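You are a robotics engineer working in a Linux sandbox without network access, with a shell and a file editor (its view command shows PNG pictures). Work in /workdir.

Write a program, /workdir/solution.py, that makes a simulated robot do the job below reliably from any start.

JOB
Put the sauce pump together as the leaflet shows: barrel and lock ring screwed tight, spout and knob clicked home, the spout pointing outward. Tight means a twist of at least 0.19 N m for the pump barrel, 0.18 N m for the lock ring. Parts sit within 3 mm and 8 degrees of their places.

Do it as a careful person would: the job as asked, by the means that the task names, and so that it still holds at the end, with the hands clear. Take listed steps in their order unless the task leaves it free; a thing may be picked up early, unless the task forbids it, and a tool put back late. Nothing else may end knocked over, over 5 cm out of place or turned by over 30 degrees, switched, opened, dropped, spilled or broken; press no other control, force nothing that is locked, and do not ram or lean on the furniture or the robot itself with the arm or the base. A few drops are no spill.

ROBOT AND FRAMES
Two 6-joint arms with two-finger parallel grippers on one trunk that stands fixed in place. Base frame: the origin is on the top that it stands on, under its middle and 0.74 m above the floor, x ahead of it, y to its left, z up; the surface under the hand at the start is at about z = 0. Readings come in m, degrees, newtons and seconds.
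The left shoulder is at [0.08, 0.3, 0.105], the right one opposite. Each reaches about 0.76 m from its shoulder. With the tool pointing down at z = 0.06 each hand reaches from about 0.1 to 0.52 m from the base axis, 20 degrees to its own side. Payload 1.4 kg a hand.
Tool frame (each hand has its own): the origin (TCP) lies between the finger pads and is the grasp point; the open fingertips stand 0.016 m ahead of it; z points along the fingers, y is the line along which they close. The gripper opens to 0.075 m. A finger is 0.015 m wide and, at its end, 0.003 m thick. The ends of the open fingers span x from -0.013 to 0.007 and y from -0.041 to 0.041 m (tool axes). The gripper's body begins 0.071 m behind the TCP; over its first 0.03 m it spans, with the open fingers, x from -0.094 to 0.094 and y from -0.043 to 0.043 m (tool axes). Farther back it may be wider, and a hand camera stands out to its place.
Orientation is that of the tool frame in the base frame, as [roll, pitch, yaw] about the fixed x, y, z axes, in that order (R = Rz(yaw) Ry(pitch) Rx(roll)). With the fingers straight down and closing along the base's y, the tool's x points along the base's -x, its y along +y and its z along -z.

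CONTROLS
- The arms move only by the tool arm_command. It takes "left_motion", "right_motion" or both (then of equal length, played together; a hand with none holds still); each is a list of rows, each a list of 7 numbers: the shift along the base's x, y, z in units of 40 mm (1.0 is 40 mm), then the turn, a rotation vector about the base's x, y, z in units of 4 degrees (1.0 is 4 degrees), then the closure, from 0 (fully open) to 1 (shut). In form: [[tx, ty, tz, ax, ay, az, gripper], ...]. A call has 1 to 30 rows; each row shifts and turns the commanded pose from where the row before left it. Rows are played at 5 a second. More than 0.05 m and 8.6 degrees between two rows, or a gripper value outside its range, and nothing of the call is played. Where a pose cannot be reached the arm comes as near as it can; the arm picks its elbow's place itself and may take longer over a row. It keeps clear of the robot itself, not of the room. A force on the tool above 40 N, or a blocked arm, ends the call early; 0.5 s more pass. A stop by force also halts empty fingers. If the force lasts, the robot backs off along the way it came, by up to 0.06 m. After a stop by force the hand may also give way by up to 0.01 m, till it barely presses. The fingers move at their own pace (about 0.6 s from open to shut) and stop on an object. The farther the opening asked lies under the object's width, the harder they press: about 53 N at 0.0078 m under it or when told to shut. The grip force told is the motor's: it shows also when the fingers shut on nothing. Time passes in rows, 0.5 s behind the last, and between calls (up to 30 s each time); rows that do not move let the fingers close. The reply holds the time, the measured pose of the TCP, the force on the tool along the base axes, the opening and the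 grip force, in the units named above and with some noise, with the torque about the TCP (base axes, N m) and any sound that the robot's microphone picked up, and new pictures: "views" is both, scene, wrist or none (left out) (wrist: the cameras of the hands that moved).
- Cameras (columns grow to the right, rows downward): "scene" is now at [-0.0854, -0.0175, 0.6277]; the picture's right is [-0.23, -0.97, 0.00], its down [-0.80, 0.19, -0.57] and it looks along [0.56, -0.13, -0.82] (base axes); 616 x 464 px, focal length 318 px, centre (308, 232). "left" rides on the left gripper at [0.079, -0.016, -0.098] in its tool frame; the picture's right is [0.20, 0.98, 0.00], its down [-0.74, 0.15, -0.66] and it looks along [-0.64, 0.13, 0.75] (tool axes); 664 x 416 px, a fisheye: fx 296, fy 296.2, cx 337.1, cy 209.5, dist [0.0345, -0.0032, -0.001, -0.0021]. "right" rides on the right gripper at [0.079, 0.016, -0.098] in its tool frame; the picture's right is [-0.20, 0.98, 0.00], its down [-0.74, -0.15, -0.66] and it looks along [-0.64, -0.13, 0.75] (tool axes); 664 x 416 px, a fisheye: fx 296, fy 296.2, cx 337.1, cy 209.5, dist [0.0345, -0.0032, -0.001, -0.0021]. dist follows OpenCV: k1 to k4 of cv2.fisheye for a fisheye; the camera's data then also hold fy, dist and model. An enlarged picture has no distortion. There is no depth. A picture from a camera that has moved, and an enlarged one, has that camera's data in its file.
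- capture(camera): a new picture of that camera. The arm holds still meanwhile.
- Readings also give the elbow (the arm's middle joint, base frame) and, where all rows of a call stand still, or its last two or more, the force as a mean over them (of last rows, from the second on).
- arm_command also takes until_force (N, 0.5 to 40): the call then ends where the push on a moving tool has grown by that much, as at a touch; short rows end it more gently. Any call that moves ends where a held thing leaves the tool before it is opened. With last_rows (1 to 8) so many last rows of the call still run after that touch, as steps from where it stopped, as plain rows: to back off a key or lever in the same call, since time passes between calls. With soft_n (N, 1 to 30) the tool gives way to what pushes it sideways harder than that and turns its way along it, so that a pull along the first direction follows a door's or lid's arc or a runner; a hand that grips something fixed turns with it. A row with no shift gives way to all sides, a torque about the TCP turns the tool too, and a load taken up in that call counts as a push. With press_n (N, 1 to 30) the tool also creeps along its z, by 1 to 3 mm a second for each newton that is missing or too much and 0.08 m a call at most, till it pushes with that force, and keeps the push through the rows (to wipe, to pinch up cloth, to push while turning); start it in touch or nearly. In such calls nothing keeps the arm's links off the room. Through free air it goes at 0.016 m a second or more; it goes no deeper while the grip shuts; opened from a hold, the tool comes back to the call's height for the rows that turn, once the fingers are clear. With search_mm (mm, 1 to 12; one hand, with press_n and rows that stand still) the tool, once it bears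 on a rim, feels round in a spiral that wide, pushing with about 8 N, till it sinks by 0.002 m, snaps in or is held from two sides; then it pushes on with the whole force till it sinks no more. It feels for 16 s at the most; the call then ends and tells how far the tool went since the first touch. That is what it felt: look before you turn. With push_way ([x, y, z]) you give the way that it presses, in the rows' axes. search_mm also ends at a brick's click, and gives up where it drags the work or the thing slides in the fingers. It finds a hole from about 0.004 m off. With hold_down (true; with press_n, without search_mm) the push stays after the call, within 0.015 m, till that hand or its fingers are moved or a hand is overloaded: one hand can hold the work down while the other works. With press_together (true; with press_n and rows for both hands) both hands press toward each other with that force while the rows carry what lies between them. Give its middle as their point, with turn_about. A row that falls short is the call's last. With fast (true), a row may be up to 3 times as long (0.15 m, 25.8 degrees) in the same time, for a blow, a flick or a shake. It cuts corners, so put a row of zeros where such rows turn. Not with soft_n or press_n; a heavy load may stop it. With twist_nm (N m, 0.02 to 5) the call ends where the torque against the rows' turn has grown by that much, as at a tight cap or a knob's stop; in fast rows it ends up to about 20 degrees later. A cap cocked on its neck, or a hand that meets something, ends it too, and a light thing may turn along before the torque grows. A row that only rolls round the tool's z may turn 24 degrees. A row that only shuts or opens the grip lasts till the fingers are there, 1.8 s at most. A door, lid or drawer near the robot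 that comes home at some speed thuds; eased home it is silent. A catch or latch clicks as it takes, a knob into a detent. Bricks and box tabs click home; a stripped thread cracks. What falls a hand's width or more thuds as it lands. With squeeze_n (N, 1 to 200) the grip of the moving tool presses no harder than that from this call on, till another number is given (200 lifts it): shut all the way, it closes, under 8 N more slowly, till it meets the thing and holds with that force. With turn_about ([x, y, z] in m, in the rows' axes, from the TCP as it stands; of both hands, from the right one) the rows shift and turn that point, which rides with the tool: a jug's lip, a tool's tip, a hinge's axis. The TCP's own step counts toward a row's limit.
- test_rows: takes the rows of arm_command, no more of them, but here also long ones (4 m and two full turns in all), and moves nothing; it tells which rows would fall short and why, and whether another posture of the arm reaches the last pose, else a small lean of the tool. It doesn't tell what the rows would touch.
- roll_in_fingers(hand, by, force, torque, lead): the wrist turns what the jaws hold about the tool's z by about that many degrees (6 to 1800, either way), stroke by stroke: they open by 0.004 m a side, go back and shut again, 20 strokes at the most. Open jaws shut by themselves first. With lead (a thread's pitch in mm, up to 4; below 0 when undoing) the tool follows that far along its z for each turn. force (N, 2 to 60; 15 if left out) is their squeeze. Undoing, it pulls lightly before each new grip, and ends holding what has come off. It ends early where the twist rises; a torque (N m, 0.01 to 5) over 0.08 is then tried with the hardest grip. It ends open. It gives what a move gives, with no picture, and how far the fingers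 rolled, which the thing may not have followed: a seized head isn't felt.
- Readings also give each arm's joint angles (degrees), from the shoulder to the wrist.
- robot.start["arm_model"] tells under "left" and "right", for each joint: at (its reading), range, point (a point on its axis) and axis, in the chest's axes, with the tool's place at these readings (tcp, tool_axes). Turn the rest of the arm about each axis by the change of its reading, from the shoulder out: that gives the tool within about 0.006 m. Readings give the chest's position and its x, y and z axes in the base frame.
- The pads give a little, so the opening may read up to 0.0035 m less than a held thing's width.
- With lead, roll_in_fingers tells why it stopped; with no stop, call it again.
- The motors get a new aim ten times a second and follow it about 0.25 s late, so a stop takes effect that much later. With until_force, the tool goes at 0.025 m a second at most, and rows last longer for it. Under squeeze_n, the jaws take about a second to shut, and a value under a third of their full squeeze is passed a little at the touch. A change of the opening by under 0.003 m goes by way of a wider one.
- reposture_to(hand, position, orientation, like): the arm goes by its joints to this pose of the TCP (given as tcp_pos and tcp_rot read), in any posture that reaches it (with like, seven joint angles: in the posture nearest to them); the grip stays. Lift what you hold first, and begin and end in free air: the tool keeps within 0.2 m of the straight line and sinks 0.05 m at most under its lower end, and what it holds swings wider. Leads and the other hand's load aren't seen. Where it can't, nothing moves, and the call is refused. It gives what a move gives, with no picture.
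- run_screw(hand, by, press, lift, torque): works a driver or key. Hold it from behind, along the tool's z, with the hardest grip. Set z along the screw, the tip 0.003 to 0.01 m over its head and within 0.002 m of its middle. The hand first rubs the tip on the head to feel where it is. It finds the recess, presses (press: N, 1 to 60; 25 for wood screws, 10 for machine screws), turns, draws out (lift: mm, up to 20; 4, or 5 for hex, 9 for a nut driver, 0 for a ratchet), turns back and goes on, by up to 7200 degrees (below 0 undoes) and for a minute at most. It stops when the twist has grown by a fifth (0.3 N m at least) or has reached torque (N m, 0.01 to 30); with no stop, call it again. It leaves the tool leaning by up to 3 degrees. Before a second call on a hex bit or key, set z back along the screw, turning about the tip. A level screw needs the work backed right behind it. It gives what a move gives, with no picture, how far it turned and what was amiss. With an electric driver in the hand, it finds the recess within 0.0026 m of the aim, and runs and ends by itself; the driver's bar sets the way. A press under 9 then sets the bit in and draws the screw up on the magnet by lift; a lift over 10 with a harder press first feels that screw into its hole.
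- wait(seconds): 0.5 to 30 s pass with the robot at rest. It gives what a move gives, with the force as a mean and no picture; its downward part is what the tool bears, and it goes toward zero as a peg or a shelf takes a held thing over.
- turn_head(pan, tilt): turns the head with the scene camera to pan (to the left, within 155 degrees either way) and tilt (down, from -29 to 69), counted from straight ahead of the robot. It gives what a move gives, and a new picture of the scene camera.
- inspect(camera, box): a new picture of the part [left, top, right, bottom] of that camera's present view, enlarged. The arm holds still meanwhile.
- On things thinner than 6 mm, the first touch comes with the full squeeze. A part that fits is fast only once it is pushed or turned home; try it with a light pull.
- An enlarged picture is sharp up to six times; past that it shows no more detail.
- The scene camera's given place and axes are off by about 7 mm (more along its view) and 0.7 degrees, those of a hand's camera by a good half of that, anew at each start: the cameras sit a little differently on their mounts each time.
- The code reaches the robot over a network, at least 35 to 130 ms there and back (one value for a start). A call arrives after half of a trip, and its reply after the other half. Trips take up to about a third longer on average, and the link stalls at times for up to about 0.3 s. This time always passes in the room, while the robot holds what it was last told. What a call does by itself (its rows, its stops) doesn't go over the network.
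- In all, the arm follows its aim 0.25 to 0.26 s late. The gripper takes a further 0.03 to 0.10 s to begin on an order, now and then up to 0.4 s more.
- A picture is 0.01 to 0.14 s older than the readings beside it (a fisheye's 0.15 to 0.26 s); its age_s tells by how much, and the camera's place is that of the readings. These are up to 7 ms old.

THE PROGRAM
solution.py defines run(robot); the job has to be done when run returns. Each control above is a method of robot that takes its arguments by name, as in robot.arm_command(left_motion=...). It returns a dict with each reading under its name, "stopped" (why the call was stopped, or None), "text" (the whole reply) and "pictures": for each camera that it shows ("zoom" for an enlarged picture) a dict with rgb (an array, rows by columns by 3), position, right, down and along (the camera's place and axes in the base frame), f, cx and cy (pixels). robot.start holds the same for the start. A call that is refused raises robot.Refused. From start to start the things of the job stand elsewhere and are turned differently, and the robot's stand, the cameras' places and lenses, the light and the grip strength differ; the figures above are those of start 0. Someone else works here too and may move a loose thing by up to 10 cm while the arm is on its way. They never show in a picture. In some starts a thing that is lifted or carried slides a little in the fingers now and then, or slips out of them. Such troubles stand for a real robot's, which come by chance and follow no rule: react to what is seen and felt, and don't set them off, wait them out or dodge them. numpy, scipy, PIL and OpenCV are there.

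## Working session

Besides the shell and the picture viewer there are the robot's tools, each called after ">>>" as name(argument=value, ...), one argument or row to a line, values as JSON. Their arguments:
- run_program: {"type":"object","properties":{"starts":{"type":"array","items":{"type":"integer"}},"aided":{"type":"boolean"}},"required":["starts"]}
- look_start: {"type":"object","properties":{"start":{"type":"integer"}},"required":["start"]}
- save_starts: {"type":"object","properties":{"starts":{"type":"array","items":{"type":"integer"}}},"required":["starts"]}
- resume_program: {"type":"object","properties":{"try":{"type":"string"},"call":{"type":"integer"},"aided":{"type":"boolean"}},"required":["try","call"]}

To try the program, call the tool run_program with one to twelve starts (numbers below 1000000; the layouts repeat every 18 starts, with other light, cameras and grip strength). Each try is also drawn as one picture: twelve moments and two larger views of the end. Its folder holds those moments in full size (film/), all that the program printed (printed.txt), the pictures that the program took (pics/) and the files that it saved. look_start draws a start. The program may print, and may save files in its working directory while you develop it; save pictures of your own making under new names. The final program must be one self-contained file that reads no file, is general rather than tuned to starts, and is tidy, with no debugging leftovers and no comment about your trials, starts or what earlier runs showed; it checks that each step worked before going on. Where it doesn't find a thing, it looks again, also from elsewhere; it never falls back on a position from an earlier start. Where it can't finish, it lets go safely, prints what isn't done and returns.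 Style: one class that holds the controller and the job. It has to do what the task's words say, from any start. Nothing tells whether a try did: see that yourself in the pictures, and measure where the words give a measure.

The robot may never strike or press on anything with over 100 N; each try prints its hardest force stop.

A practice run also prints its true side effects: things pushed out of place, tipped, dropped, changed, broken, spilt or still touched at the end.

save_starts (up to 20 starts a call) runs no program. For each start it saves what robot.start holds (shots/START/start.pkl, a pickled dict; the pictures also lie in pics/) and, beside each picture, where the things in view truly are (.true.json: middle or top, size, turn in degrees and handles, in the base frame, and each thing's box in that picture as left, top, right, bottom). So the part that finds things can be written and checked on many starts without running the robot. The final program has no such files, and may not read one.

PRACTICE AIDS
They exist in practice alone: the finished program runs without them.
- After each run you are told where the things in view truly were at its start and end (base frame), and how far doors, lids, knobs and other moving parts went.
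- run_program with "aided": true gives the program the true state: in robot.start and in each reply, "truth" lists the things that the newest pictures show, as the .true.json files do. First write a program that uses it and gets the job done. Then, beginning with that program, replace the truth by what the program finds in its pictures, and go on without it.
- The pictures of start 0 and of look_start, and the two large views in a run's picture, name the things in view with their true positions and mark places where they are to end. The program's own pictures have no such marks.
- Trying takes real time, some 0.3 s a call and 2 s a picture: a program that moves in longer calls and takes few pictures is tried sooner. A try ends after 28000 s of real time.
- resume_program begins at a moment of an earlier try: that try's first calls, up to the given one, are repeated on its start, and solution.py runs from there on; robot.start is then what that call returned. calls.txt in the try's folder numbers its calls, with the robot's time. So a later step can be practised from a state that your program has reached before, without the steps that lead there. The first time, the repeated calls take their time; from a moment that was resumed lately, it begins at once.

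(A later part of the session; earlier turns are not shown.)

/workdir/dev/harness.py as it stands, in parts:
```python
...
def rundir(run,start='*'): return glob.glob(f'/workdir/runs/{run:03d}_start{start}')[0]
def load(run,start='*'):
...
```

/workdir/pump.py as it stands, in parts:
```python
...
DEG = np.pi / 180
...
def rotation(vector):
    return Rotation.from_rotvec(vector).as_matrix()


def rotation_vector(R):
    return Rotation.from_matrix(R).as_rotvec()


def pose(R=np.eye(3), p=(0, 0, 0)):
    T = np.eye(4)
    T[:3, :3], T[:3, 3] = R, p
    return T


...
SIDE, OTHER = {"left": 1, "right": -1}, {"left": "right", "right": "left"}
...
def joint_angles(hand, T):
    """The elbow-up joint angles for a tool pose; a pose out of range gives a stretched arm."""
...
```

```bash
cd /workdir && cat > dev/t_track.py <<'E'
import sys,glob,pickle
sys.path[:0]=['/workdir','/workdir/dev']
from pump import *
from harness import *
np.set_printoptions(precision=1,suppress=True,linewidth=220)
def rd(r,h): return pose(Rotation.from_euler('xyz',r[h+'_tcp_rot'],degrees=True).as_matrix(),r[h+'_tcp_pos'])
def track(run,s):
    L=pickle.load(open(rundir(run,s)+'/log.pkl','rb'));st=L['start'];cmd={h:rd(st,h) for h in SIDE};out=[]
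    for e in L['log']:
        k=e['args'];r=e['reply'];h='left' if 'left_motion' in k else 'right' if 'right_motion' in k else None
        if h:
            T=cmd[h]
            for row in np.array(k[h+'_motion']): T=pose(rotation(row[3:6]*4*DEG)@T[:3,:3],T[:3,3]+row[:3]*.04)
            R=rd(r,h);out.append((e['n'],h,(R-T)[:3,3]*1e3,rotation_vector(R[:3,:3]@T[:3,:3].T)/DEG,joint_angles(h,T)/DEG,joint_angles(h,R)/DEG,bool(r['stopped']),k))
            cmd[h]=T
        if 'clock' in r: st=r
    return out
if __name__=='__main__':
    run,s,a,b=map(int,sys.argv[1:5]);prev={}
    for n,h,d,w,qc,qr,stop,k in track(run,s):
        if a<=n<=b: print(n,h[0],'d',d,'w',w,'qc',qc,'qr',qr,stop,[x for x in k if 'motion' not in x])
E
python3 dev/t_track.py 37 8 1 62 | awk 'NR%3==0' | cut -c1-170; python3 dev/t_track.py 37 8 855 870| cut -c1-170
```

```text
3 r d [ 2.4  2.2 -0.1] w [0.3 0.3 0.2] qc [ 0.4  2.7 79.1 78.1  0.3  0.4] qr [ 0.7  3.6 78.2 78.5  0.   0.6] False []
20 l d [-0.5  0.7 -0.2] w [-0.  -0.   0.2] qc [-10.5 -33.2 111.7  76.8  -4.2  25.4] qr [-10.3 -33.3 111.8  76.8  -4.2  25.3] False []
26 l d [-3.  -1.2 -0.1] w [0.2 0.3 0.2] qc [-33.7  -2.3  95.3  72.4  -2.2  61.9] qr [-34.3  -2.4  95.3  72.8  -2.4  61.2] False []
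32 l d [ 1.3 -1.1 -0.2] w [ 0.1  0.  -0.1] qc [-50.5   7.   84.1  73.8  -0.1  -0.7] qr [-50.4   7.5  83.6  73.9  -0.   -0.5] False []
38 l d [0.3 0.4 0.6] w [-0.2  0.1  0.1] qc [-63.    9.9  83.4  76.8   1.3 -53.5] qr [-62.9   9.8  83.5  76.7   1.4 -53.4] False []
44 l d [-0.5 -0.9  1.6] w [-0.1  0.2  0. ] qc [-12.4 -19.4 135.4  54.5  -2.1  57.8] qr [-12.6 -19.4 135.   55.   -2.   57.6] False []
50 l d [ 1.  -0.1  1.7] w [-0.1  0.  -0.2] qc [-30.7  -3.6 114.8  49.    1.2 -26. ] qr [-30.6  -3.5 114.2  49.3   1.3 -25.7] False []
56 l d [-0.  -0.2  0.2] w [ 0.1  0.1 -0.2] qc [-61.1  16.6  91.1  72.2  -0.3 -63.3] qr [-61.1  16.8  90.9  72.4  -0.2 -63.1] False []
60 r d [ 1.5 -0.7 -1.2] w [-0.  -0.1 -0.2] qc [-105.2    8.3   67.7   79.7    0.3   -0. ] qr [-104.9    8.3   68.1   79.4    0.4    0.4] False []
855 r d [ -5.9  -5.4 -24.1] w [-5.2 -1.7 -0.1] qc [-67.8  15.7  53.8  93.5   0.3   1.7] qr [-69.    6.8  72.1  78.7   0.3   0.6] False []
856 r d [ -4.   -5.4 -23. ] w [-5.3  1.6 -0.2] qc [-104.5   17.3   48.4   96.    -0.1    0.3] qr [-104.9    8.2   67.5   80.5    0.1    0.1] False []
857 l d [  1.7  -2.9 -60.1] w [-48.9 -19.1  59.2] qc [ 3.  27.  13.8 98.2 -6.  52.6] qr [  8.9  21.3  29.8  81.8  -7.5 -21.3] False []
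858 l d [  6.5 -13.6 -60.1] w [-0.   5.9 78.9] qc [-59.7  45.8  13.8 112.4   6.3  -2.1] qr [-57.   26.7  60.   84.6  -1.  -78.3] False []
859 l d [  6.5 -13.6 -60.1] w [-0.1  5.9 79. ] qc [-59.7  45.8  13.8 112.4   6.3  -2.1] qr [-57.   26.7  60.   84.6  -1.  -78.4] False []
861 l d [  6.7 -13.6 -62.9] w [ 1.2  3.4 78.9] qc [-60.   45.5  13.8 114.9   6.4  -2.5] qr [-57.2  24.8  63.3  84.9  -0.8 -78.4] False []
862 l d [  0.8  -5.9 -48.7] w [ 3.4  2.6 79.2] qc [-60.   42.8  24.4 107.5   6.4  -2.8] qr [-57.4  23.7  68.   83.6  -0.8 -79.1] True ['until_force']
863 l d [ -6.4   2.4 -34.6] w [ 3.8  5.  79.3] qc [-60.   38.7  35.4  98.9   6.2  -2.4] qr [-57.3  23.3  68.8  83.2  -0.3 -78.9] True ['until_force']
864 l d [-14.9  11.7 -20.9] w [ 2.6  6.7 79.3] qc [-60.   37.5  41.1  93.    5.5  -2.2] qr [-57.4  21.9  70.9  81.6  -0.5 -78.9] True ['until_force']
865 l d [-23.9  21.1  -7.1] w [ 2.   7.2 79. ] qc [-59.8  39.1  41.7  90.2   5.1  -2. ] qr [-57.6  21.6  71.3  81.2  -0.8 -78.8] True ['until_force']
866 l d [-32.9  30.4   6.5] w [ 2.2  8.1 78.5] qc [-59.5  41.5  40.9  88.2   4.9  -1.9] qr [-57.4  21.8  71.   81.4  -0.2 -78.4] True ['until_force']
867 l d [-42.1  39.6  20.4] w [ 1.6  8.9 78.2] qc [-59.3  43.8  40.1  86.2   4.2  -2.1] qr [-57.5  21.7  71.2  81.3  -0.4 -78.7] True ['until_force']
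868 l d [-41.4  39.8  19.5] w [ 1.   8.4 78.4] qc [-59.3  48.   28.2  93.9   4.2  -2.1] qr [-57.6  22.1  66.7  84.8  -0.9 -78.9] False []
869 l d [-40.1  40.9  16.7] w [-12.7 -16.3  76.3] qc [39.7 10.2 73.1 78.2  0.4 39.3] qr [ 56.1  13.1  65.3  81.6  -0.6 -24. ] False []
870 l d [-40.8  40.9  20.1] w [  7.6 -24.4  74.8] qc [91.  -7.  89.4 77.8 -0.3 65.6] qr [104.7   8.3  67.5  80.2  -0.4  -0.4] False []
```

```bash
cd /workdir && ls && wc -l src/* && cat build.sh && cat dev/full.py && ls runs | tail -20
```

```text
__pycache__
build.sh
dev
old
pics
pump.py
runs
shots
solution.py
src
start0
tmp
tools.py
  215 src/10_geometry.py
  195 src/20_calibration.py
  189 src/30_shapes.py
   31 src/35_parts.py
  284 src/40_vision.py
  233 src/50_planning.py
  354 src/60_controller.py
  136 src/70_handling.py
  132 src/80_fitting.py
  112 src/90_job.py
 1881 total
#!/bin/sh
cd /workdir; cat src/*.py > pump.py
import sys; sys.path.insert(0,'/workdir/dev')
from rig import *
def run(robot): guarded(Rig(robot))
034_start0
035_start0
036_start0
036_start1
036_start2
036_start3
036_start4
036_start5
037_start10
037_start11
037_start12
037_start13
037_start14
037_start15
037_start16
037_start17
037_start6
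037_start7
037_start8
037_start9
```

```bash
cd /workdir && cat src/10_geometry* src/20_calibration* src/30_shapes* src/35_parts*
```

```text
"""Puts the sauce pump together.

The program first calibrates the scene camera and both arms on the tape frame of the bench. It
finds the parts by fitting their known shapes to the edges in enlarged pictures, and it measures
every part again in the hand before it fits it. Lengths are in m, angles in radians unless named.
"""
from collections import namedtuple
from itertools import product

import cv2
import numpy as np
from scipy.ndimage import binary_closing, label, maximum, median_filter
from scipy.optimize import least_squares
from scipy.spatial import cKDTree
from scipy.spatial.transform import Rotation
from scipy.stats import siegelslopes

MM = 0.001
DEG = np.pi / 180
UP = np.array([0.0, 0.0, 1.0])


# ---------------------------------------------------------------- poses

def rot_x(a):
    return np.array([[1, 0, 0], [0, np.cos(a), -np.sin(a)], [0, np.sin(a), np.cos(a)]])


def rot_y(a):
    return np.array([[np.cos(a), 0, np.sin(a)], [0, 1, 0], [-np.sin(a), 0, np.cos(a)]])


def rot_z(a):
    return np.array([[np.cos(a), -np.sin(a), 0], [np.sin(a), np.cos(a), 0], [0, 0, 1]])


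def rotation(vector):
    return Rotation.from_rotvec(vector).as_matrix()


def rotation_vector(R):
    return Rotation.from_matrix(R).as_rotvec()


def pose(R=np.eye(3), p=(0, 0, 0)):
    T = np.eye(4)
    T[:3, :3], T[:3, 3] = R, p
    return T


def inverse(T):
    return pose(T[:3, :3].T, -T[:3, :3].T @ T[:3, 3])


def apply(T, points):
    return np.asarray(points) @ T[:3, :3].T + T[:3, 3]


def nudge(x):
    """The pose of a shift x[:3] and a rotation vector x[3:]."""
    return pose(rotation(x[3:6]), x[:3])


def shifted(T, shift):
    return pose(T[:3, :3], T[:3, 3] + shift)


def standing(x, y, z=0.0, yaw=0.0):
    return pose(rot_z(yaw), (x, y, z))


def heading(T):
    return np.arctan2(T[1, 0], T[0, 0])


def lean(T):
    return np.arccos(np.clip(T[2, 2], -1, 1))


def wrapped(angle):
    return (angle + np.pi) % (2 * np.pi) - np.pi


def norm(v):
    return np.linalg.norm(v, axis=-1)


def unit(v):
    return v / (norm(v)[..., None] + 1e-12)


def tool_axes(yaw, tilt=0.0):
    """Fingers down, the camera looking toward yaw, the fingers leaning that way by tilt."""
    return rot_z(yaw) @ rot_y(-tilt) @ np.diag([-1.0, 1.0, -1.0])


# ---------------------------------------------------------------- arms

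SIDE, OTHER = {"left": 1, "right": -1}, {"left": "right", "right": "left"}
UPPER_ARM, FOREARM, WRIST_LINK = 0.264, np.array([-0.06, 0.0, 0.245]), 0.074
WRIST = np.array([-0.044, 0.0, -0.1663])
JOINT_LOW = np.array([-140, -85, 22, -88, -88, -118]) * DEG
JOINT_HIGH = np.array([140, 115, 165, 88, 88, 118]) * DEG
FULL_OPENING = 0.075


def shoulder(hand):
    return np.array([0.06, 0.3 * SIDE[hand], 0.105])


def link_frames(hand, q):
    """The frames of the six joints and of the tool."""
    steps = ((rot_z(q[0]), shoulder(hand)), (rot_y(q[1]), (0.02, 0, 0)), (rot_y(q[2]), (0, 0, UPPER_ARM)),
             (rot_y(q[3]), FOREARM), (rot_x(q[4]), (0, 0, WRIST_LINK)), (rot_z(q[5]), (0, 0, 0)),
             (np.eye(3), -WRIST))
    frames = [np.eye(4)]
    for R, p in steps:
        frames.append(frames[-1] @ pose(R, p))
    return frames[1:]


def joint_angles(hand, T):
    """The elbow-up joint angles for a tool pose; a pose out of range gives a stretched arm."""
    wrist = apply(T, WRIST) - shoulder(hand)
    swing = np.arctan2(wrist[1], wrist[0])
    R = rot_z(-swing) @ T[:3, :3]
    bend = -np.arcsin(np.clip(R[1, 2], -1, 1))
    pitch = np.arctan2(R[0, 2], R[2, 2]) % (2 * np.pi)
    roll = heading(rot_x(-bend) @ rot_y(-pitch) @ R)
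    out = np.hypot(wrist[0], wrist[1]) - 0.02 - WRIST_LINK * np.sin(pitch)
    up = wrist[2] - WRIST_LINK * np.cos(pitch)
    fore = norm(FOREARM)
    fold = np.arccos(np.clip((out ** 2 + up ** 2 - UPPER_ARM ** 2 - fore ** 2) / (2 * UPPER_ARM * fore), -1, 1))
    lift = np.arctan2(out, up) - np.arctan2(fore * np.sin(fold), UPPER_ARM + fore * np.cos(fold))
    elbow = fold + np.arctan2(-FOREARM[0], FOREARM[2])
    return np.array([swing, lift, elbow, pitch - lift - elbow, bend, roll])


def gravity_load(hand, q):
    """Roughly the torque of the arm's own weight on each joint."""
    frames = link_frames(hand, q)
    at = [F[:3, 3] for F in frames]
    masses = ((1, (at[1] + at[2]) / 2, 1.2), (2, (at[2] + at[3]) / 2, 1.0), (3, at[4], 0.45),
              (5, apply(frames[5], (0.01, 0, 0.07)), 1.0))
    load = np.zeros(6)
    for joint, axis in enumerate((2, 1, 1, 1, 0, 2)):
        arm = sum(mass * (centre - at[joint]) for link, centre, mass in masses if link >= joint)
        load[joint] = 9.8 * (arm[0] * frames[joint][1, axis] - arm[1] * frames[joint][0, axis])
    return load


def nominal_mount(hand):
    """The hand camera's pose in the tool frame, as drawn."""
    s = SIDE[hand]
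    axes = np.array([[0.203 * s, 0.979, 0.0], [-0.737, 0.153 * s, -0.658], [-0.644, 0.133 * s, 0.753]]).T
    return pose(Rotation.from_matrix(axes).as_matrix(), (0.0787, -0.0163 * s, -0.0976))


# ---------------------------------------------------------------- pictures

def project(picture, points, camera=None):
    """Pixel places of points; the pixel in row 0, column 0 spans from 0 to 1."""
    camera = picture["pose"] if camera is None else camera
    c = (np.asarray(points) - camera[:3, 3]) @ camera[:3, :3]
    if "dist" in picture:
        off = np.hypot(c[..., 0], c[..., 1]) + 1e-12
        angle = np.arctan2(off, c[..., 2])
        scale = angle * np.polyval([*picture["dist"][::-1], 1], angle ** 2) / off
    else:
        scale = 1 / np.maximum(c[..., 2], 1e-6)
    focal = (picture["f"], picture.get("fy", picture["f"]))
    return c[..., :2] * scale[..., None] * focal + (picture["cx"], picture["cy"])


def sight_lines(picture, pixels):
    """Unit rays through pixels, in the camera's frame."""
    xy = (np.asarray(pixels, float) - (picture["cx"], picture["cy"])) / (picture["f"], picture.get("fy", picture["f"]))
    if "dist" not in picture:
        return unit(np.concatenate([xy, np.ones_like(xy[..., :1])], -1))
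    off = angle = norm(xy)[..., None] + 1e-12
    for _ in range(8):
        angle = off / np.polyval([*picture["dist"][::-1], 1], angle ** 2)
    return np.concatenate([xy / off * np.sin(angle), np.cos(angle)], -1)


def on_plane(picture, pixels, z=0.0):
    camera = picture["pose"]
    rays = sight_lines(picture, pixels) @ camera[:3, :3].T
    return camera[:3, 3] + rays * ((z - camera[2, 3]) / rays[..., 2:])


def sample(image, pixels):
    """A float image's values at pixel places of any shape; NaN outside it."""
    flat = np.clip(pixels.reshape(-1, 2) - 0.5, -10, 5000).astype(np.float32)
    block = np.vstack([flat, np.zeros((1000 - len(flat) % 1000, 2), np.float32)]).reshape(-1, 1000, 2)
    values = cv2.remap(image, block, None, cv2.INTER_LINEAR, borderValue=(np.nan,) * 4)
    return values.reshape(-1, *image.shape[2:])[:len(flat)].reshape(pixels.shape[:-1] + image.shape[2:])


def blurred(image, sigma):
    return cv2.GaussianBlur(image, (0, 0), sigma)


def yellowness(rgb):
    return (np.minimum(rgb[..., 0], 1.25 * rgb[..., 1]) - rgb[..., 2]) / (rgb.mean(-1) + 15)


def off_line(camera, points, tangents, rays):
    """The angle by which each ray of the camera misses its line."""
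    across = unit(np.cross(points - camera[:3, 3], tangents))
    return (across * (rays @ camera[:3, :3].T)).sum(-1)


def robust_fit(residuals, start, scale=0.4):
    return least_squares(residuals, start, loss="soft_l1", f_scale=scale, x_scale=1e-3, max_nfev=25, ftol=1e-5)


# ---------------------------------------------------------------- landmarks and calibration

TAPE_SIZE, TAPE_WIDTH = np.array([0.268, 0.568]), 0.012
PLATE_HOLES = np.array([[x, s * y, 0.0] for s in (1, -1) for y in (0.21, 0.25) for x in (0.04, 0.08)])


def tape_line(frame):
    """Points and tangents on the middle of the tape frame (x, y, yaw, depth, width)."""
    points, tangents = [], []
    for along, count in ((0, 20), (1, 40)):
        for side in (-1, 1):
            p = np.zeros((count, 3))
            p[:, along] = np.linspace(-1, 1, count) * (frame[3 + along] / 2 - 0.015)
            p[:, 1 - along] = side * frame[4 - along] / 2
            points.append(p)
            tangents.append(np.tile(np.eye(3)[along], (count, 1)))
    place = standing(frame[0], frame[1], 0, frame[2])
    return apply(place, np.vstack(points)), np.vstack(tangents) @ place[:3, :3].T


def yellow_map(picture, sigma):
    return blurred(np.clip(yellowness(picture["rgb"]) - 0.15, 0, 0.5), sigma)


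def guess_tape(picture):
    """The tape frame, to a centimetre, from a whole scene picture."""
    yellow = yellow_map(picture, 1.5)
    shifts = np.array(list(product(np.arange(0.2, 0.5, 0.008), np.arange(-0.3, 0.3, 0.008), [0.0])))
    best = []
    for yaw in np.arange(-12, 13, 2) * DEG:
        points = tape_line([0, 0, yaw, *TAPE_SIZE])[0][::2]
        score = np.nansum(sample(yellow, project(picture, shifts[:, None] + points)), 1)
        best.append((score.max(), *shifts[score.argmax(), :2], yaw))
    return np.array([*max(best)[1:], *TAPE_SIZE])


def see_tape(picture, camera, frame, reach):
    """Indices into tape_line where the tape is plainly seen, and the rays to its middle there."""
    points, tangents = tape_line(frame)
    across, step = np.cross(tangents, UP), 0.4 * MM
    offsets = np.arange(-TAPE_WIDTH / 2 - reach, TAPE_WIDTH / 2 + reach, step)
    strips = sample(picture["rgb"], project(picture, points[:, None] + offsets[:, None] * across[:, None], camera))
    found, middles = [], []
    for i in np.nonzero(np.isfinite(strips).all((1, 2)))[0]:
        yellow, grey = yellowness(strips[i]), strips[i].mean(-1)
        low, high = np.percentile(yellow, (15, 85))
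        level = (low + high) / 2
        flanks = np.nonzero(np.diff(yellow > level))[0]
        if high - low < 0.4 or grey.min() < 0.55 * np.median(grey) or len(flanks) != 2 or yellow[0] > level:
            continue
        edges = offsets[flanks] + step * (level - yellow[flanks]) / (yellow[flanks + 1] - yellow[flanks])
        if abs(edges[1] - edges[0] - TAPE_WIDTH) < 3 * MM:
            found.append(i)
            middles.append(points[i] + edges.mean() * across[i])
    return np.array(found, int), unit(apply(inverse(camera), np.reshape(middles, (-1, 3))))


def see_plate_holes(tiles):
    """Rays to the holes in the arms' base plates, as (index into PLATE_HOLES, ray)."""
    found = []
    for tile in tiles:
        grey = tile["rgb"].mean(-1)
        bright = (grey > 1.45 * cv2.medianBlur(grey.astype(np.uint8), 31)).astype(np.uint8)
        _, _, stats, centres = cv2.connectedComponentsWithStats(bright)
        for (_, _, width, height, area), centre in zip(stats[1:], centres[1:] + 0.5):
            spot = on_plane(tile, centre)
            size = 0.0056 * tile["f"] / ((spot - tile["pose"][:3, 3]) @ tile["pose"][:3, 2])
            round_hole = 0.7 < min(width, height) / size and max(width, height) / size < 1.5 and area > 0.5 * size ** 2
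            if round_hole and norm(PLATE_HOLES - spot).min() < 0.04:
                found.append((spot, sight_lines(tile, centre)))
    matches = []
    for first in (0, 4) if found else ():
        misses = np.array([spot for spot, _ in found])[:, None] - PLATE_HOLES[first:first + 4]
        shift = max(misses.reshape(-1, 3), key=lambda s: (norm(misses - s) < 0.005).any(0).sum() - 60 * norm(s))
        fits = norm(misses - shift) < 0.005
        if fits.any(0).sum() >= 3:
            matches += [(first + hole, found[k][1]) for k, hole in zip(*np.nonzero(fits))]
    return matches


def calibrate_scene(whole, tiles):
    """The true pose of the scene camera and the tape frame, or None if the landmarks are missing."""
    holes = see_plate_holes(tiles)
    if len({hole for hole, _ in holes}) < 5:
        return None
    spots, hole_rays = PLATE_HOLES[[hole for hole, _ in holes]], np.array([ray for _, ray in holes])
    camera, frame = whole["pose"], guess_tape(whole)
    x, seen, rays = np.r_[np.zeros(6), frame], [], []

    def residuals(x, with_holes):
        trial = camera @ nudge(x)
        points, tangents = tape_line(x[6:])
        hole_misses = np.cross(unit(apply(inverse(trial), spots)), hole_rays).ravel()
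        return np.r_[1200 * off_line(trial, points[seen], tangents[seen], rays), 2400 * with_holes * hole_misses,
                     x[:3] / 0.02, x[3:6] / 0.04, (x[9:] - TAPE_SIZE) / 0.002]

    for reach, with_holes in ((0.016, 0), (0.012, 1), (0.008, 1)):
        views = [see_tape(tile, camera @ nudge(x), x[6:], reach) for tile in tiles]
        seen, rays = (np.concatenate(column) for column in zip(*views))
        if len(seen) < 30:
            return None
        x = robust_fit(lambda x: residuals(x, with_holes), x).x
    return camera @ nudge(x), x[6:]


# An arm's errors: its base (6), joint zeros (6), sag under load (6) and the camera's mount (6).
ERROR_SPREAD = np.repeat([0.012, 0.02, 0.04, 0.006, 0.004, 0.01], [3, 3, 6, 6, 3, 3])
Sighting = namedtuple("Sighting", "joints load points tangents rays")


def camera_pose(hand, errors, joints, load):
    """Where the hand camera truly is at these joint readings."""
    tool = link_frames(hand, joints + errors[6:12] + errors[12:18] * load)[-1]
    return nudge(errors[:6]) @ tool @ nominal_mount(hand) @ nudge(errors[18:])


def aim_at_tape(picture, camera, frame, doubt):
    """The camera pose, turned by about doubt at most, from which the tape is seen as in the picture."""
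    points, tangents = tape_line(frame)
    pivot = np.array([0.0, 0.0, 0.12])
    turns = np.array(list(product(np.linspace(-2, 2, 13) * doubt, repeat=3)))
    seen = np.einsum("kji,nj->kni", rotation(turns), apply(inverse(camera), points) - pivot) + pivot
    score = np.nansum(sample(yellow_map(picture, 3), project(picture, seen, np.eye(4))), 1)
    turn = turns[np.argmax(score - 0.5 * (norm(turns) / doubt) ** 2)]
    x = np.r_[pivot - rotation(turn) @ pivot, turn]
    for reach in (0.014, 0.014, 0.008):
        found, rays = see_tape(picture, camera @ nudge(x), frame, reach)
        if len(found) < 12:
            return None
        x = robust_fit(lambda x: np.r_[300 * off_line(camera @ nudge(x), points[found], tangents[found], rays),
                                       x[:3] / 0.02, x[3:] / 0.2], x).x
    return camera @ nudge(x)


def sight_tape(hand, picture, errors, frame, search=0.0):
    """What a hand picture shows of the tape, which is looked for up to the angle search from its expected place."""
    load = gravity_load(hand, picture["joints"])
    camera = camera_pose(hand, errors, picture["joints"], load)
    camera = aim_at_tape(picture, camera, frame, search) if search else camera
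    if camera is None:
        return None
    found, rays = see_tape(picture, camera, frame, 0.007)
    points, tangents = tape_line(frame)
    return Sighting(picture["joints"], load, points[found], tangents[found], rays)


def fit_arm(hand, sightings, errors):
    """The arm's errors that explain the sightings, and how many pixels are left unexplained."""
    def residuals(x):
        misses = [300 * off_line(camera_pose(hand, x, s.joints, s.load), s.points, s.tangents, s.rays) for s in sightings]
        return np.concatenate(misses + [0.6 * x / ERROR_SPREAD])

    fit = robust_fit(residuals, errors, 0.5)
    return fit.x, np.median(np.abs(fit.fun))


def calibrate_arm(hand, pictures, frame):
    """The arm's errors from hand pictures of the tape frame, or None if these do not agree."""
    errors, sightings = np.zeros(24), []
    for picture in pictures:
        sighting = sight_tape(hand, picture, errors, frame, (4 if len(sightings) < 4 else 1.5) * DEG)
        if sighting is not None:
            sightings.append(sighting)
            errors = fit_arm(hand, sightings, errors)[0] if len(sightings) in (4, 8) else errors
    if len(sightings) < 6:
        return None
    errors = fit_arm(hand, sightings, errors)[0]
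    sightings = [sight_tape(hand, picture, errors, frame) for picture in pictures]
    errors, left = fit_arm(hand, sightings, errors)
    return errors if left < 0.5 and sum(len(s.rays) > 15 for s in sightings) >= 6 else None


# The outline of a fingertip as the hand camera sees it, in mm from the middle of its inner face.
FINGER_OUTLINE = np.array([(-32.2, 0.9, -17.2), (-16.3, 0.3, 2.8), (-4.2, -0.1, 14), (6, -0.1, 14), (6, 2.8, 14),
                           (6, 7.6, -12.7), (6, 13.7, -27.2)]) * MM


def calibrate_mount(hand, errors, pictures):
    """The hand camera's pose in the frame of the fingers, from pictures taken with the jaws open."""
    steady = np.percentile([picture["rgb"] for picture in pictures], 85, axis=0).astype(np.float32)
    picture = dict(pictures[0], rgb=steady, pose=nominal_mount(hand) @ nudge(errors[18:]))
    along = np.linspace(0.15, 0.85, 8)[:, None, None]
    points = (FINGER_OUTLINE[:-1] + along * np.diff(FINGER_OUTLINE, axis=0)).reshape(-1, 3) + (0, FULL_OPENING / 2, 0)
    tangents = np.tile(unit(np.diff(FINGER_OUTLINE, axis=0)), (len(along), 1))
    points, tangents = (np.vstack([v, v * (1, -1, 1)]) for v in (points, tangents))
    field = blurred(edge_field(np.minimum(steady, np.median(steady) * 0.7), 1.2), 1)
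    shifts = np.array(list(product(np.arange(-4, 5), np.arange(-4, 5), np.arange(-16, 17)))) * MM
    scores = agreement(field, project(picture, points - shifts[:, None]), edge_normals(picture, points, tangents)[1])
    camera, shift = picture["pose"], shifts[scores.mean(1).argmax()]
    for reach in (1.2 * MM, 0.8 * MM):
        rays, weights = nearest_edges(dict(picture, pose=shifted(camera, shift)), points, tangents, reach)
        shift = robust_fit(lambda s: 300 * weights * off_line(shifted(camera, s), points, tangents, rays), shift).x
    return shifted(camera, shift)


# ---------------------------------------------------------------- shapes

Block = namedtuple("Block", "radius low high edges bevel x half")
Shape = namedtuple("Shape", "colour blocks bores pipe wire", defaults=((), (), None, None))


def block(radius, low, high, edges="", bevel=0, x=0, half=(0, 0)):
    """An upright cylinder, or a plate with round corners, in mm. Its edges that show in pictures are named
    by letters: t for top, b for bottom, s for sides. It narrows by bevel at the top, or widens if that is below 0."""
    return Block(radius * MM, low * MM, high * MM, edges, bevel * MM, x * MM, np.array(half) * MM)


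def pipe(*knots):
    """A bent rod in the x-z plane through knots (x, z, radius) in mm, as a chain of balls."""
    knots = np.array(knots) * MM
    run = np.r_[0, np.cumsum(norm(np.diff(knots[:, :2], axis=0)))]
    x, z, radius = (np.interp(np.linspace(0, run[-1], int(run[-1] / 0.003) + 1), run, k) for k in knots.T)
    return np.c_[x, 0 * x, z, radius]


def coil(radius, wire, turns, heights):
    """A spring whose wire passes these heights after these turns, in mm, as a chain of balls."""
    along = np.arange(turns[0], turns[-1], 1 / 32)
    return MM * np.c_[radius * np.cos(2 * np.pi * along), radius * np.sin(2 * np.pi * along),
                      np.interp(along, turns, heights), np.full(len(along), wire)]


def block_distance(b, points):
    out_x, out_y = np.abs(points[..., 0] - b.x) - b.half[0], np.abs(points[..., 1]) - b.half[1]
    narrowing = np.sign(b.bevel) * np.clip(points[..., 2] - b.high + abs(b.bevel), 0, abs(b.bevel))
    side = np.hypot(np.maximum(out_x, 0), np.maximum(out_y, 0)) - b.radius + narrowing
    end = np.maximum(b.low - points[..., 2], points[..., 2] - b.high)
    return np.hypot(np.maximum(side, 0), np.maximum(end, 0)) + np.minimum(np.maximum(side, end), 0)


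def distance(shape, points):
    """How far points, given in the shape's frame, lie outside it; below 0 inside."""
    d = np.full(points.shape[:-1], 1.0)
    for b in shape.blocks:
        d = np.minimum(d, block_distance(b, points))
    for b in shape.bores:
        wider = b._replace(low=b.low - MM, high=b.high + MM, bevel=b.bevel - MM * (b.bevel < 0))
        d = np.maximum(d, -block_distance(wider, points))
    if shape.pipe is not None:
        squares = (points ** 2).sum(-1)[..., None] - 2 * points @ shape.pipe[:, :3].T + (shape.pipe[:, :3] ** 2).sum(1)
        d = np.minimum(d, (np.sqrt(np.abs(squares)) - shape.pipe[:, 3]).min(-1))
    return d


def rim(b, z, spacing):
    """Points and tangents round a block at height z."""
    count = 4 * max(5, int(np.pi * b.radius / 2 / spacing)) if not b.half.any() else 4 * max(1, int(b.radius / spacing))
    angles = (np.arange(count) + 0.5) * 2 * np.pi / count
    out = np.c_[np.cos(angles), np.sin(angles)]
    points, normals = [np.sign(out) * b.half + b.radius * out], [out]
    for axis, side in product((0, 1), (-1, 1)):
        run = np.arange(spacing / 2 - b.half[1 - axis], b.half[1 - axis], spacing)[:, None]
        normals.append(np.tile(side * np.eye(2)[axis], (len(run), 1)))
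        points.append(normals[-1] * (b.half + b.radius) + run * np.eye(2)[1 - axis])
    points, normals = np.vstack(points) + (b.x, 0), np.vstack(normals)
    return np.c_[points, np.full(len(points), z)], np.c_[-normals[:, 1], normals[:, 0], np.zeros(len(points))]


def flanks(b, eye, spacing):
    """The upright lines along which a block's side turns away from the eye."""
    heights = np.arange(b.low + spacing / 2, b.high, spacing)
    for corner, side in product(product((-1, 1), repeat=2), (-1, 1)):
        centre = b.half * corner + (b.x, 0)
        to_eye = eye[:2] - centre
        angle = np.arctan2(to_eye[1], to_eye[0]) + side * np.arccos(b.radius / max(norm(to_eye), b.radius))
        out = np.array([np.cos(angle), np.sin(angle)])
        if (out * corner > 0).all():
            yield np.c_[np.tile(centre + b.radius * out, (len(heights), 1)), heights], np.tile(UP, (len(heights), 1))


def pipe_outline(chain, eye):
    centres, radii = chain[:, :3], chain[:, 3:]
    if len(chain) == 1:
        view = unit(eye - centres[0])
        across = unit(np.cross(view, (0.3, 1, 0)))
        out = rotation(np.linspace(0, 2 * np.pi, 40, endpoint=False)[:, None] * view) @ across
        return [(centres + radii * out, np.cross(view, out))]
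    along = unit(np.gradient(centres, axis=0))
    return [(centres + side * radii * unit(np.cross(along, eye - centres)), along) for side in (-1, 1)]


def sight_steps(points, eye, reach=150):
    """Points on the lines from points toward the eye, up to reach in mm."""
    return points[:, None] + unit(eye - points)[:, None] * np.r_[1:30:1.5, 30:reach:3][:, None] * MM


def outline(shape, eye, spacing=0.0025):
    """Points and tangents of the shape's edges that are seen from eye, all in the shape's frame."""
    if shape.wire is not None:
        return tuple(np.vstack(column) for column in zip(*pipe_outline(shape.wire, eye)))
    lines = [] if shape.pipe is None else pipe_outline(shape.pipe, eye)
    for b in (*shape.blocks, *shape.bores):
        rims = {("b", b.radius, b.low), ("t", b.radius, b.high - abs(b.bevel)), ("t", b.radius - b.bevel, b.high)}
        lines += [rim(b._replace(radius=radius), z, spacing) for letter, radius, z in sorted(rims) if letter in b.edges]
        lines += flanks(b, eye, spacing) if "s" in b.edges else []
    points, tangents = (np.vstack(column) for column in zip(*lines))
    seen = (distance(shape, sight_steps(points, eye)).min(1) > -0.2 * MM) & (np.abs(distance(shape, points)) < 0.5 * MM)
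    return points[seen], tangents[seen]


def joint_outline(solids, eye, spacing=0.0025):
    """As outline, for several (shape, pose) that hide each other."""
    lines = []
    for k, (shape, T) in enumerate(solids):
        points, tangents = outline(shape, apply(inverse(T), eye), spacing)
        points, tangents = apply(T, points), tangents @ T[:3, :3].T
        seen = distance_to(solids[:k] + solids[k + 1:], sight_steps(points, eye)).min(1) > 0.1 * MM
        lines.append((points[seen], tangents[seen]))
    return tuple(np.vstack(column) for column in zip(*lines))


def surface(shape, spacing=0.006):
    """Points all over the shape."""
    points = []
    for b in shape.blocks:
        points += [rim(b, z, spacing)[0] for z in np.linspace(b.low, b.high, int((b.high - b.low) / spacing) + 2)]
        for inset in np.arange(spacing, b.radius + b.half[1], spacing):
            inner = b._replace(radius=max(b.radius - inset, 0), half=b.half - max(inset - b.radius, 0))
            points.append(rim(inner, b.high, 1.5 * spacing)[0])
    if shape.pipe is not None:
        ways = unit(np.array([way for way in product((-1, 0, 1), repeat=3) if any(way)], float))
        points.append((shape.pipe[::2, None, :3] + shape.pipe[::2, None, 3:] * ways).reshape(-1, 3))
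    points = np.vstack(points)
    points = points[distance(shape, points) < 0.5 * MM]
    return points[np.unique(np.round(points / (0.6 * spacing)), axis=0, return_index=True)[1]]


def extent(shape):
    """The radius round the origin within which the shape lies."""
    reaches = [np.hypot(abs(b.x) + norm(b.half) + b.radius, b.high) for b in shape.blocks]
    return max(reaches + ([] if shape.pipe is None else list(norm(shape.pipe[:, :3]) + shape.pipe[:, 3])))


def distance_to(solids, points):
    """How far points lie from the nearest of the solids, each a (shape, pose); at least 0.02 if far."""
    d = np.full(points.shape[:-1], 0.02)
    for shape, T in solids:
        near = norm(points - T[:3, 3]) < extent(shape) + 0.02
        if near.any():
            d[near] = np.minimum(d[near], distance(shape, apply(inverse(T), points[near])))
    return d


def floor_distance(solids, points):
    """How far points lie outside the patches of bench that the standing solids take up."""
    d = np.full(points.shape[:-1], 1.0)
    for shape, T in solids:
        local = apply(inverse(T), points) * (1, 1, 0)
        for b in shape.blocks:
            d = np.minimum(d, block_distance(b._replace(low=-1, high=1), local)) if b.low < 0.01 else d
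        d = d if shape.blocks else np.minimum(d, norm(local) - shape.pipe[0, 3])
    return d


def rod_distance(points, a, b, radius):
    along = np.clip((points - a) @ (b - a) / ((b - a) @ (b - a)), 0, 1)
    return norm(points - a - along[..., None] * (b - a)) - radius


def outside(*gaps):
    """The distance from a box-like solid, given the gaps to it along its three axes."""
    return np.sqrt(sum(np.maximum(gap, 0) ** 2 for gap in gaps)) + np.minimum(np.maximum.reduce(gaps), 0)


FINGER_TIP = 0.0165


def finger_distance(points, opening):
    """How far points in the tool frame lie from the fingers, which are flat blades that widen upward."""
    x, y, z = points[..., 0] / MM, (np.abs(points[..., 1]) - opening / 2) / MM, points[..., 2] / MM
    rear, thick = np.interp(z, (-58, -45, -17, 14), (-92, -62, -33, -4.5)), np.interp(z, (-58, -27, -13, 14), (37, 14, 7.6, 3))
    return MM * outside(np.maximum(x - 6.5, 0.7 * (rear - x)), np.maximum(-y, 0.95 * (y - thick)),
                        np.maximum(z - FINGER_TIP / MM, -70 - z))


def body_distance(hand, points):
    """How far points in the tool frame lie from the gripper's rail, motor and camera."""
    rail = outside(*np.moveaxis(np.abs(points - (-0.043, 0, -0.08)) - (0.051, 0.05, 0.02), -1, 0))
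    motor = rod_distance(points, np.array([-0.044, 0, -0.1]), WRIST, 0.036)
    camera = np.array([0.084, -0.016 * SIDE[hand], -0.104])
    return np.minimum.reduce([rail, motor, norm(points - camera) - 0.026,
                              rod_distance(points, camera, np.array([0.0, 0.0, -0.125]), 0.016)])


# Each part stands on z = 0 with its main axis through the origin. The sizes are those of the edges
# that show in pictures.
COLLAR = Shape("yellow", [block(12, 0.4, 10, "tbs", 0.4)], [block(6.35, 0.3, 10, "tb", -0.8)])
SHAPES = {
    "foot": Shape("steel", [block(19.9, 2.6, 18.2, "tb", 0.85, 26, (35.9, 7.95)), block(15, 17, 29.9, "ts", 0.4),
                            block(13, 17, 43.7, "ts", 0.35, 58)],
                  [block(10.35, 18, 29.9, "t", -1.1), block(9.35, 18, 43.7, "t", -1.5, 58)]),
    "large ball": Shape("steel", pipe=pipe((0, 9.5, 9.5))),
    "small ball": Shape("steel", pipe=pipe((0, 6.5, 6.5))),
    "barrel": Shape("steel", [block(19.8, 0.2, 64, "bs"), block(24.9, 64, 67.9, "t", 0.4), block(18.5, 67, 99.8, "ts", 0.5)],
                    [block(15.3, 0, 99.8, "t", -1.2)]),
    "spring": Shape("wire", [block(14, 0, 35.5, "tbs")], wire=coil(13.15, 0.7, (-0.9, 0, 4.22, 5.1), (0.9, 2.45, 33.7, 35.3))),
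    "plunger": Shape("white", [block(14.9, 1.5, 13.1, "tb"), block(14.9, 5.3, 8.8, "tb"), block(6, 12, 98.7, "ts", 1.15)]),
    "gasket": Shape("red", [block(25.85, 0.2, 7.85, "tbs", 0.35)], [block(18.9, 0.6, 7.85, "tb", -0.75)]),
    "lid": Shape("black", [block(12, 0, 2.9, "tb", 0, 25, (58, 28)), block(25.1, 2, 13.2, "t")],
                 [block(18.95, 0, 13.2, "tb"), block(9.7, 0, 2.9, "tb", 0, 58)]),
    "ring": Shape("white", [block(24.6, 2.2, 16, "bs"), block(23.4, 0, 18.9, "t", 0.4), block(19.35, 15, 18.9, "t")],
                  [block(6.5, 14.8, 18.9, "tb"), block(18.8, 0, 13.8)]),
    "collar": COLLAR,
    "second collar": COLLAR,
    "knob": Shape("red", [block(16.8, 0.8, 5, "b"), block(16.85, 5, 11.6, "ts"), block(14.35, 11, 21.8, "t")]),
    "stand": Shape("green", [block(14, 5, 32.8, "ts"), block(6, 0, 5.8, "tb", 0, -52, (79, 24))],
                   [block(10.6, 5, 32.8, "t"), block(7, 4, 5.8, "t", 0, -112), block(4.9, 4, 5.8, "t", 0, -64)]),
    "spout": Shape("steel", [block(9, 0, 105, "bs")], pipe=pipe((0, 105, 9), (2.5, 114, 9), (13.8, 119.5, 9), (32.6, 119.4, 8.5),
                                                                (45.4, 116.8, 7.2), (52.3, 111.1, 6.7), (54.8, 102, 6.2))),
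}
POST = Shape("black", [block(54, 0, 25), block(36, 25, 110), block(26, 110, 560)])
ARM_BASE = Shape("black", [block(5, 0, 6, half=(32, 96)), block(50, 0, 140)])
FIXTURES = [(POST, np.eye(4))] + [(ARM_BASE, standing(*shoulder(hand)[:2])) for hand in SIDE]
```

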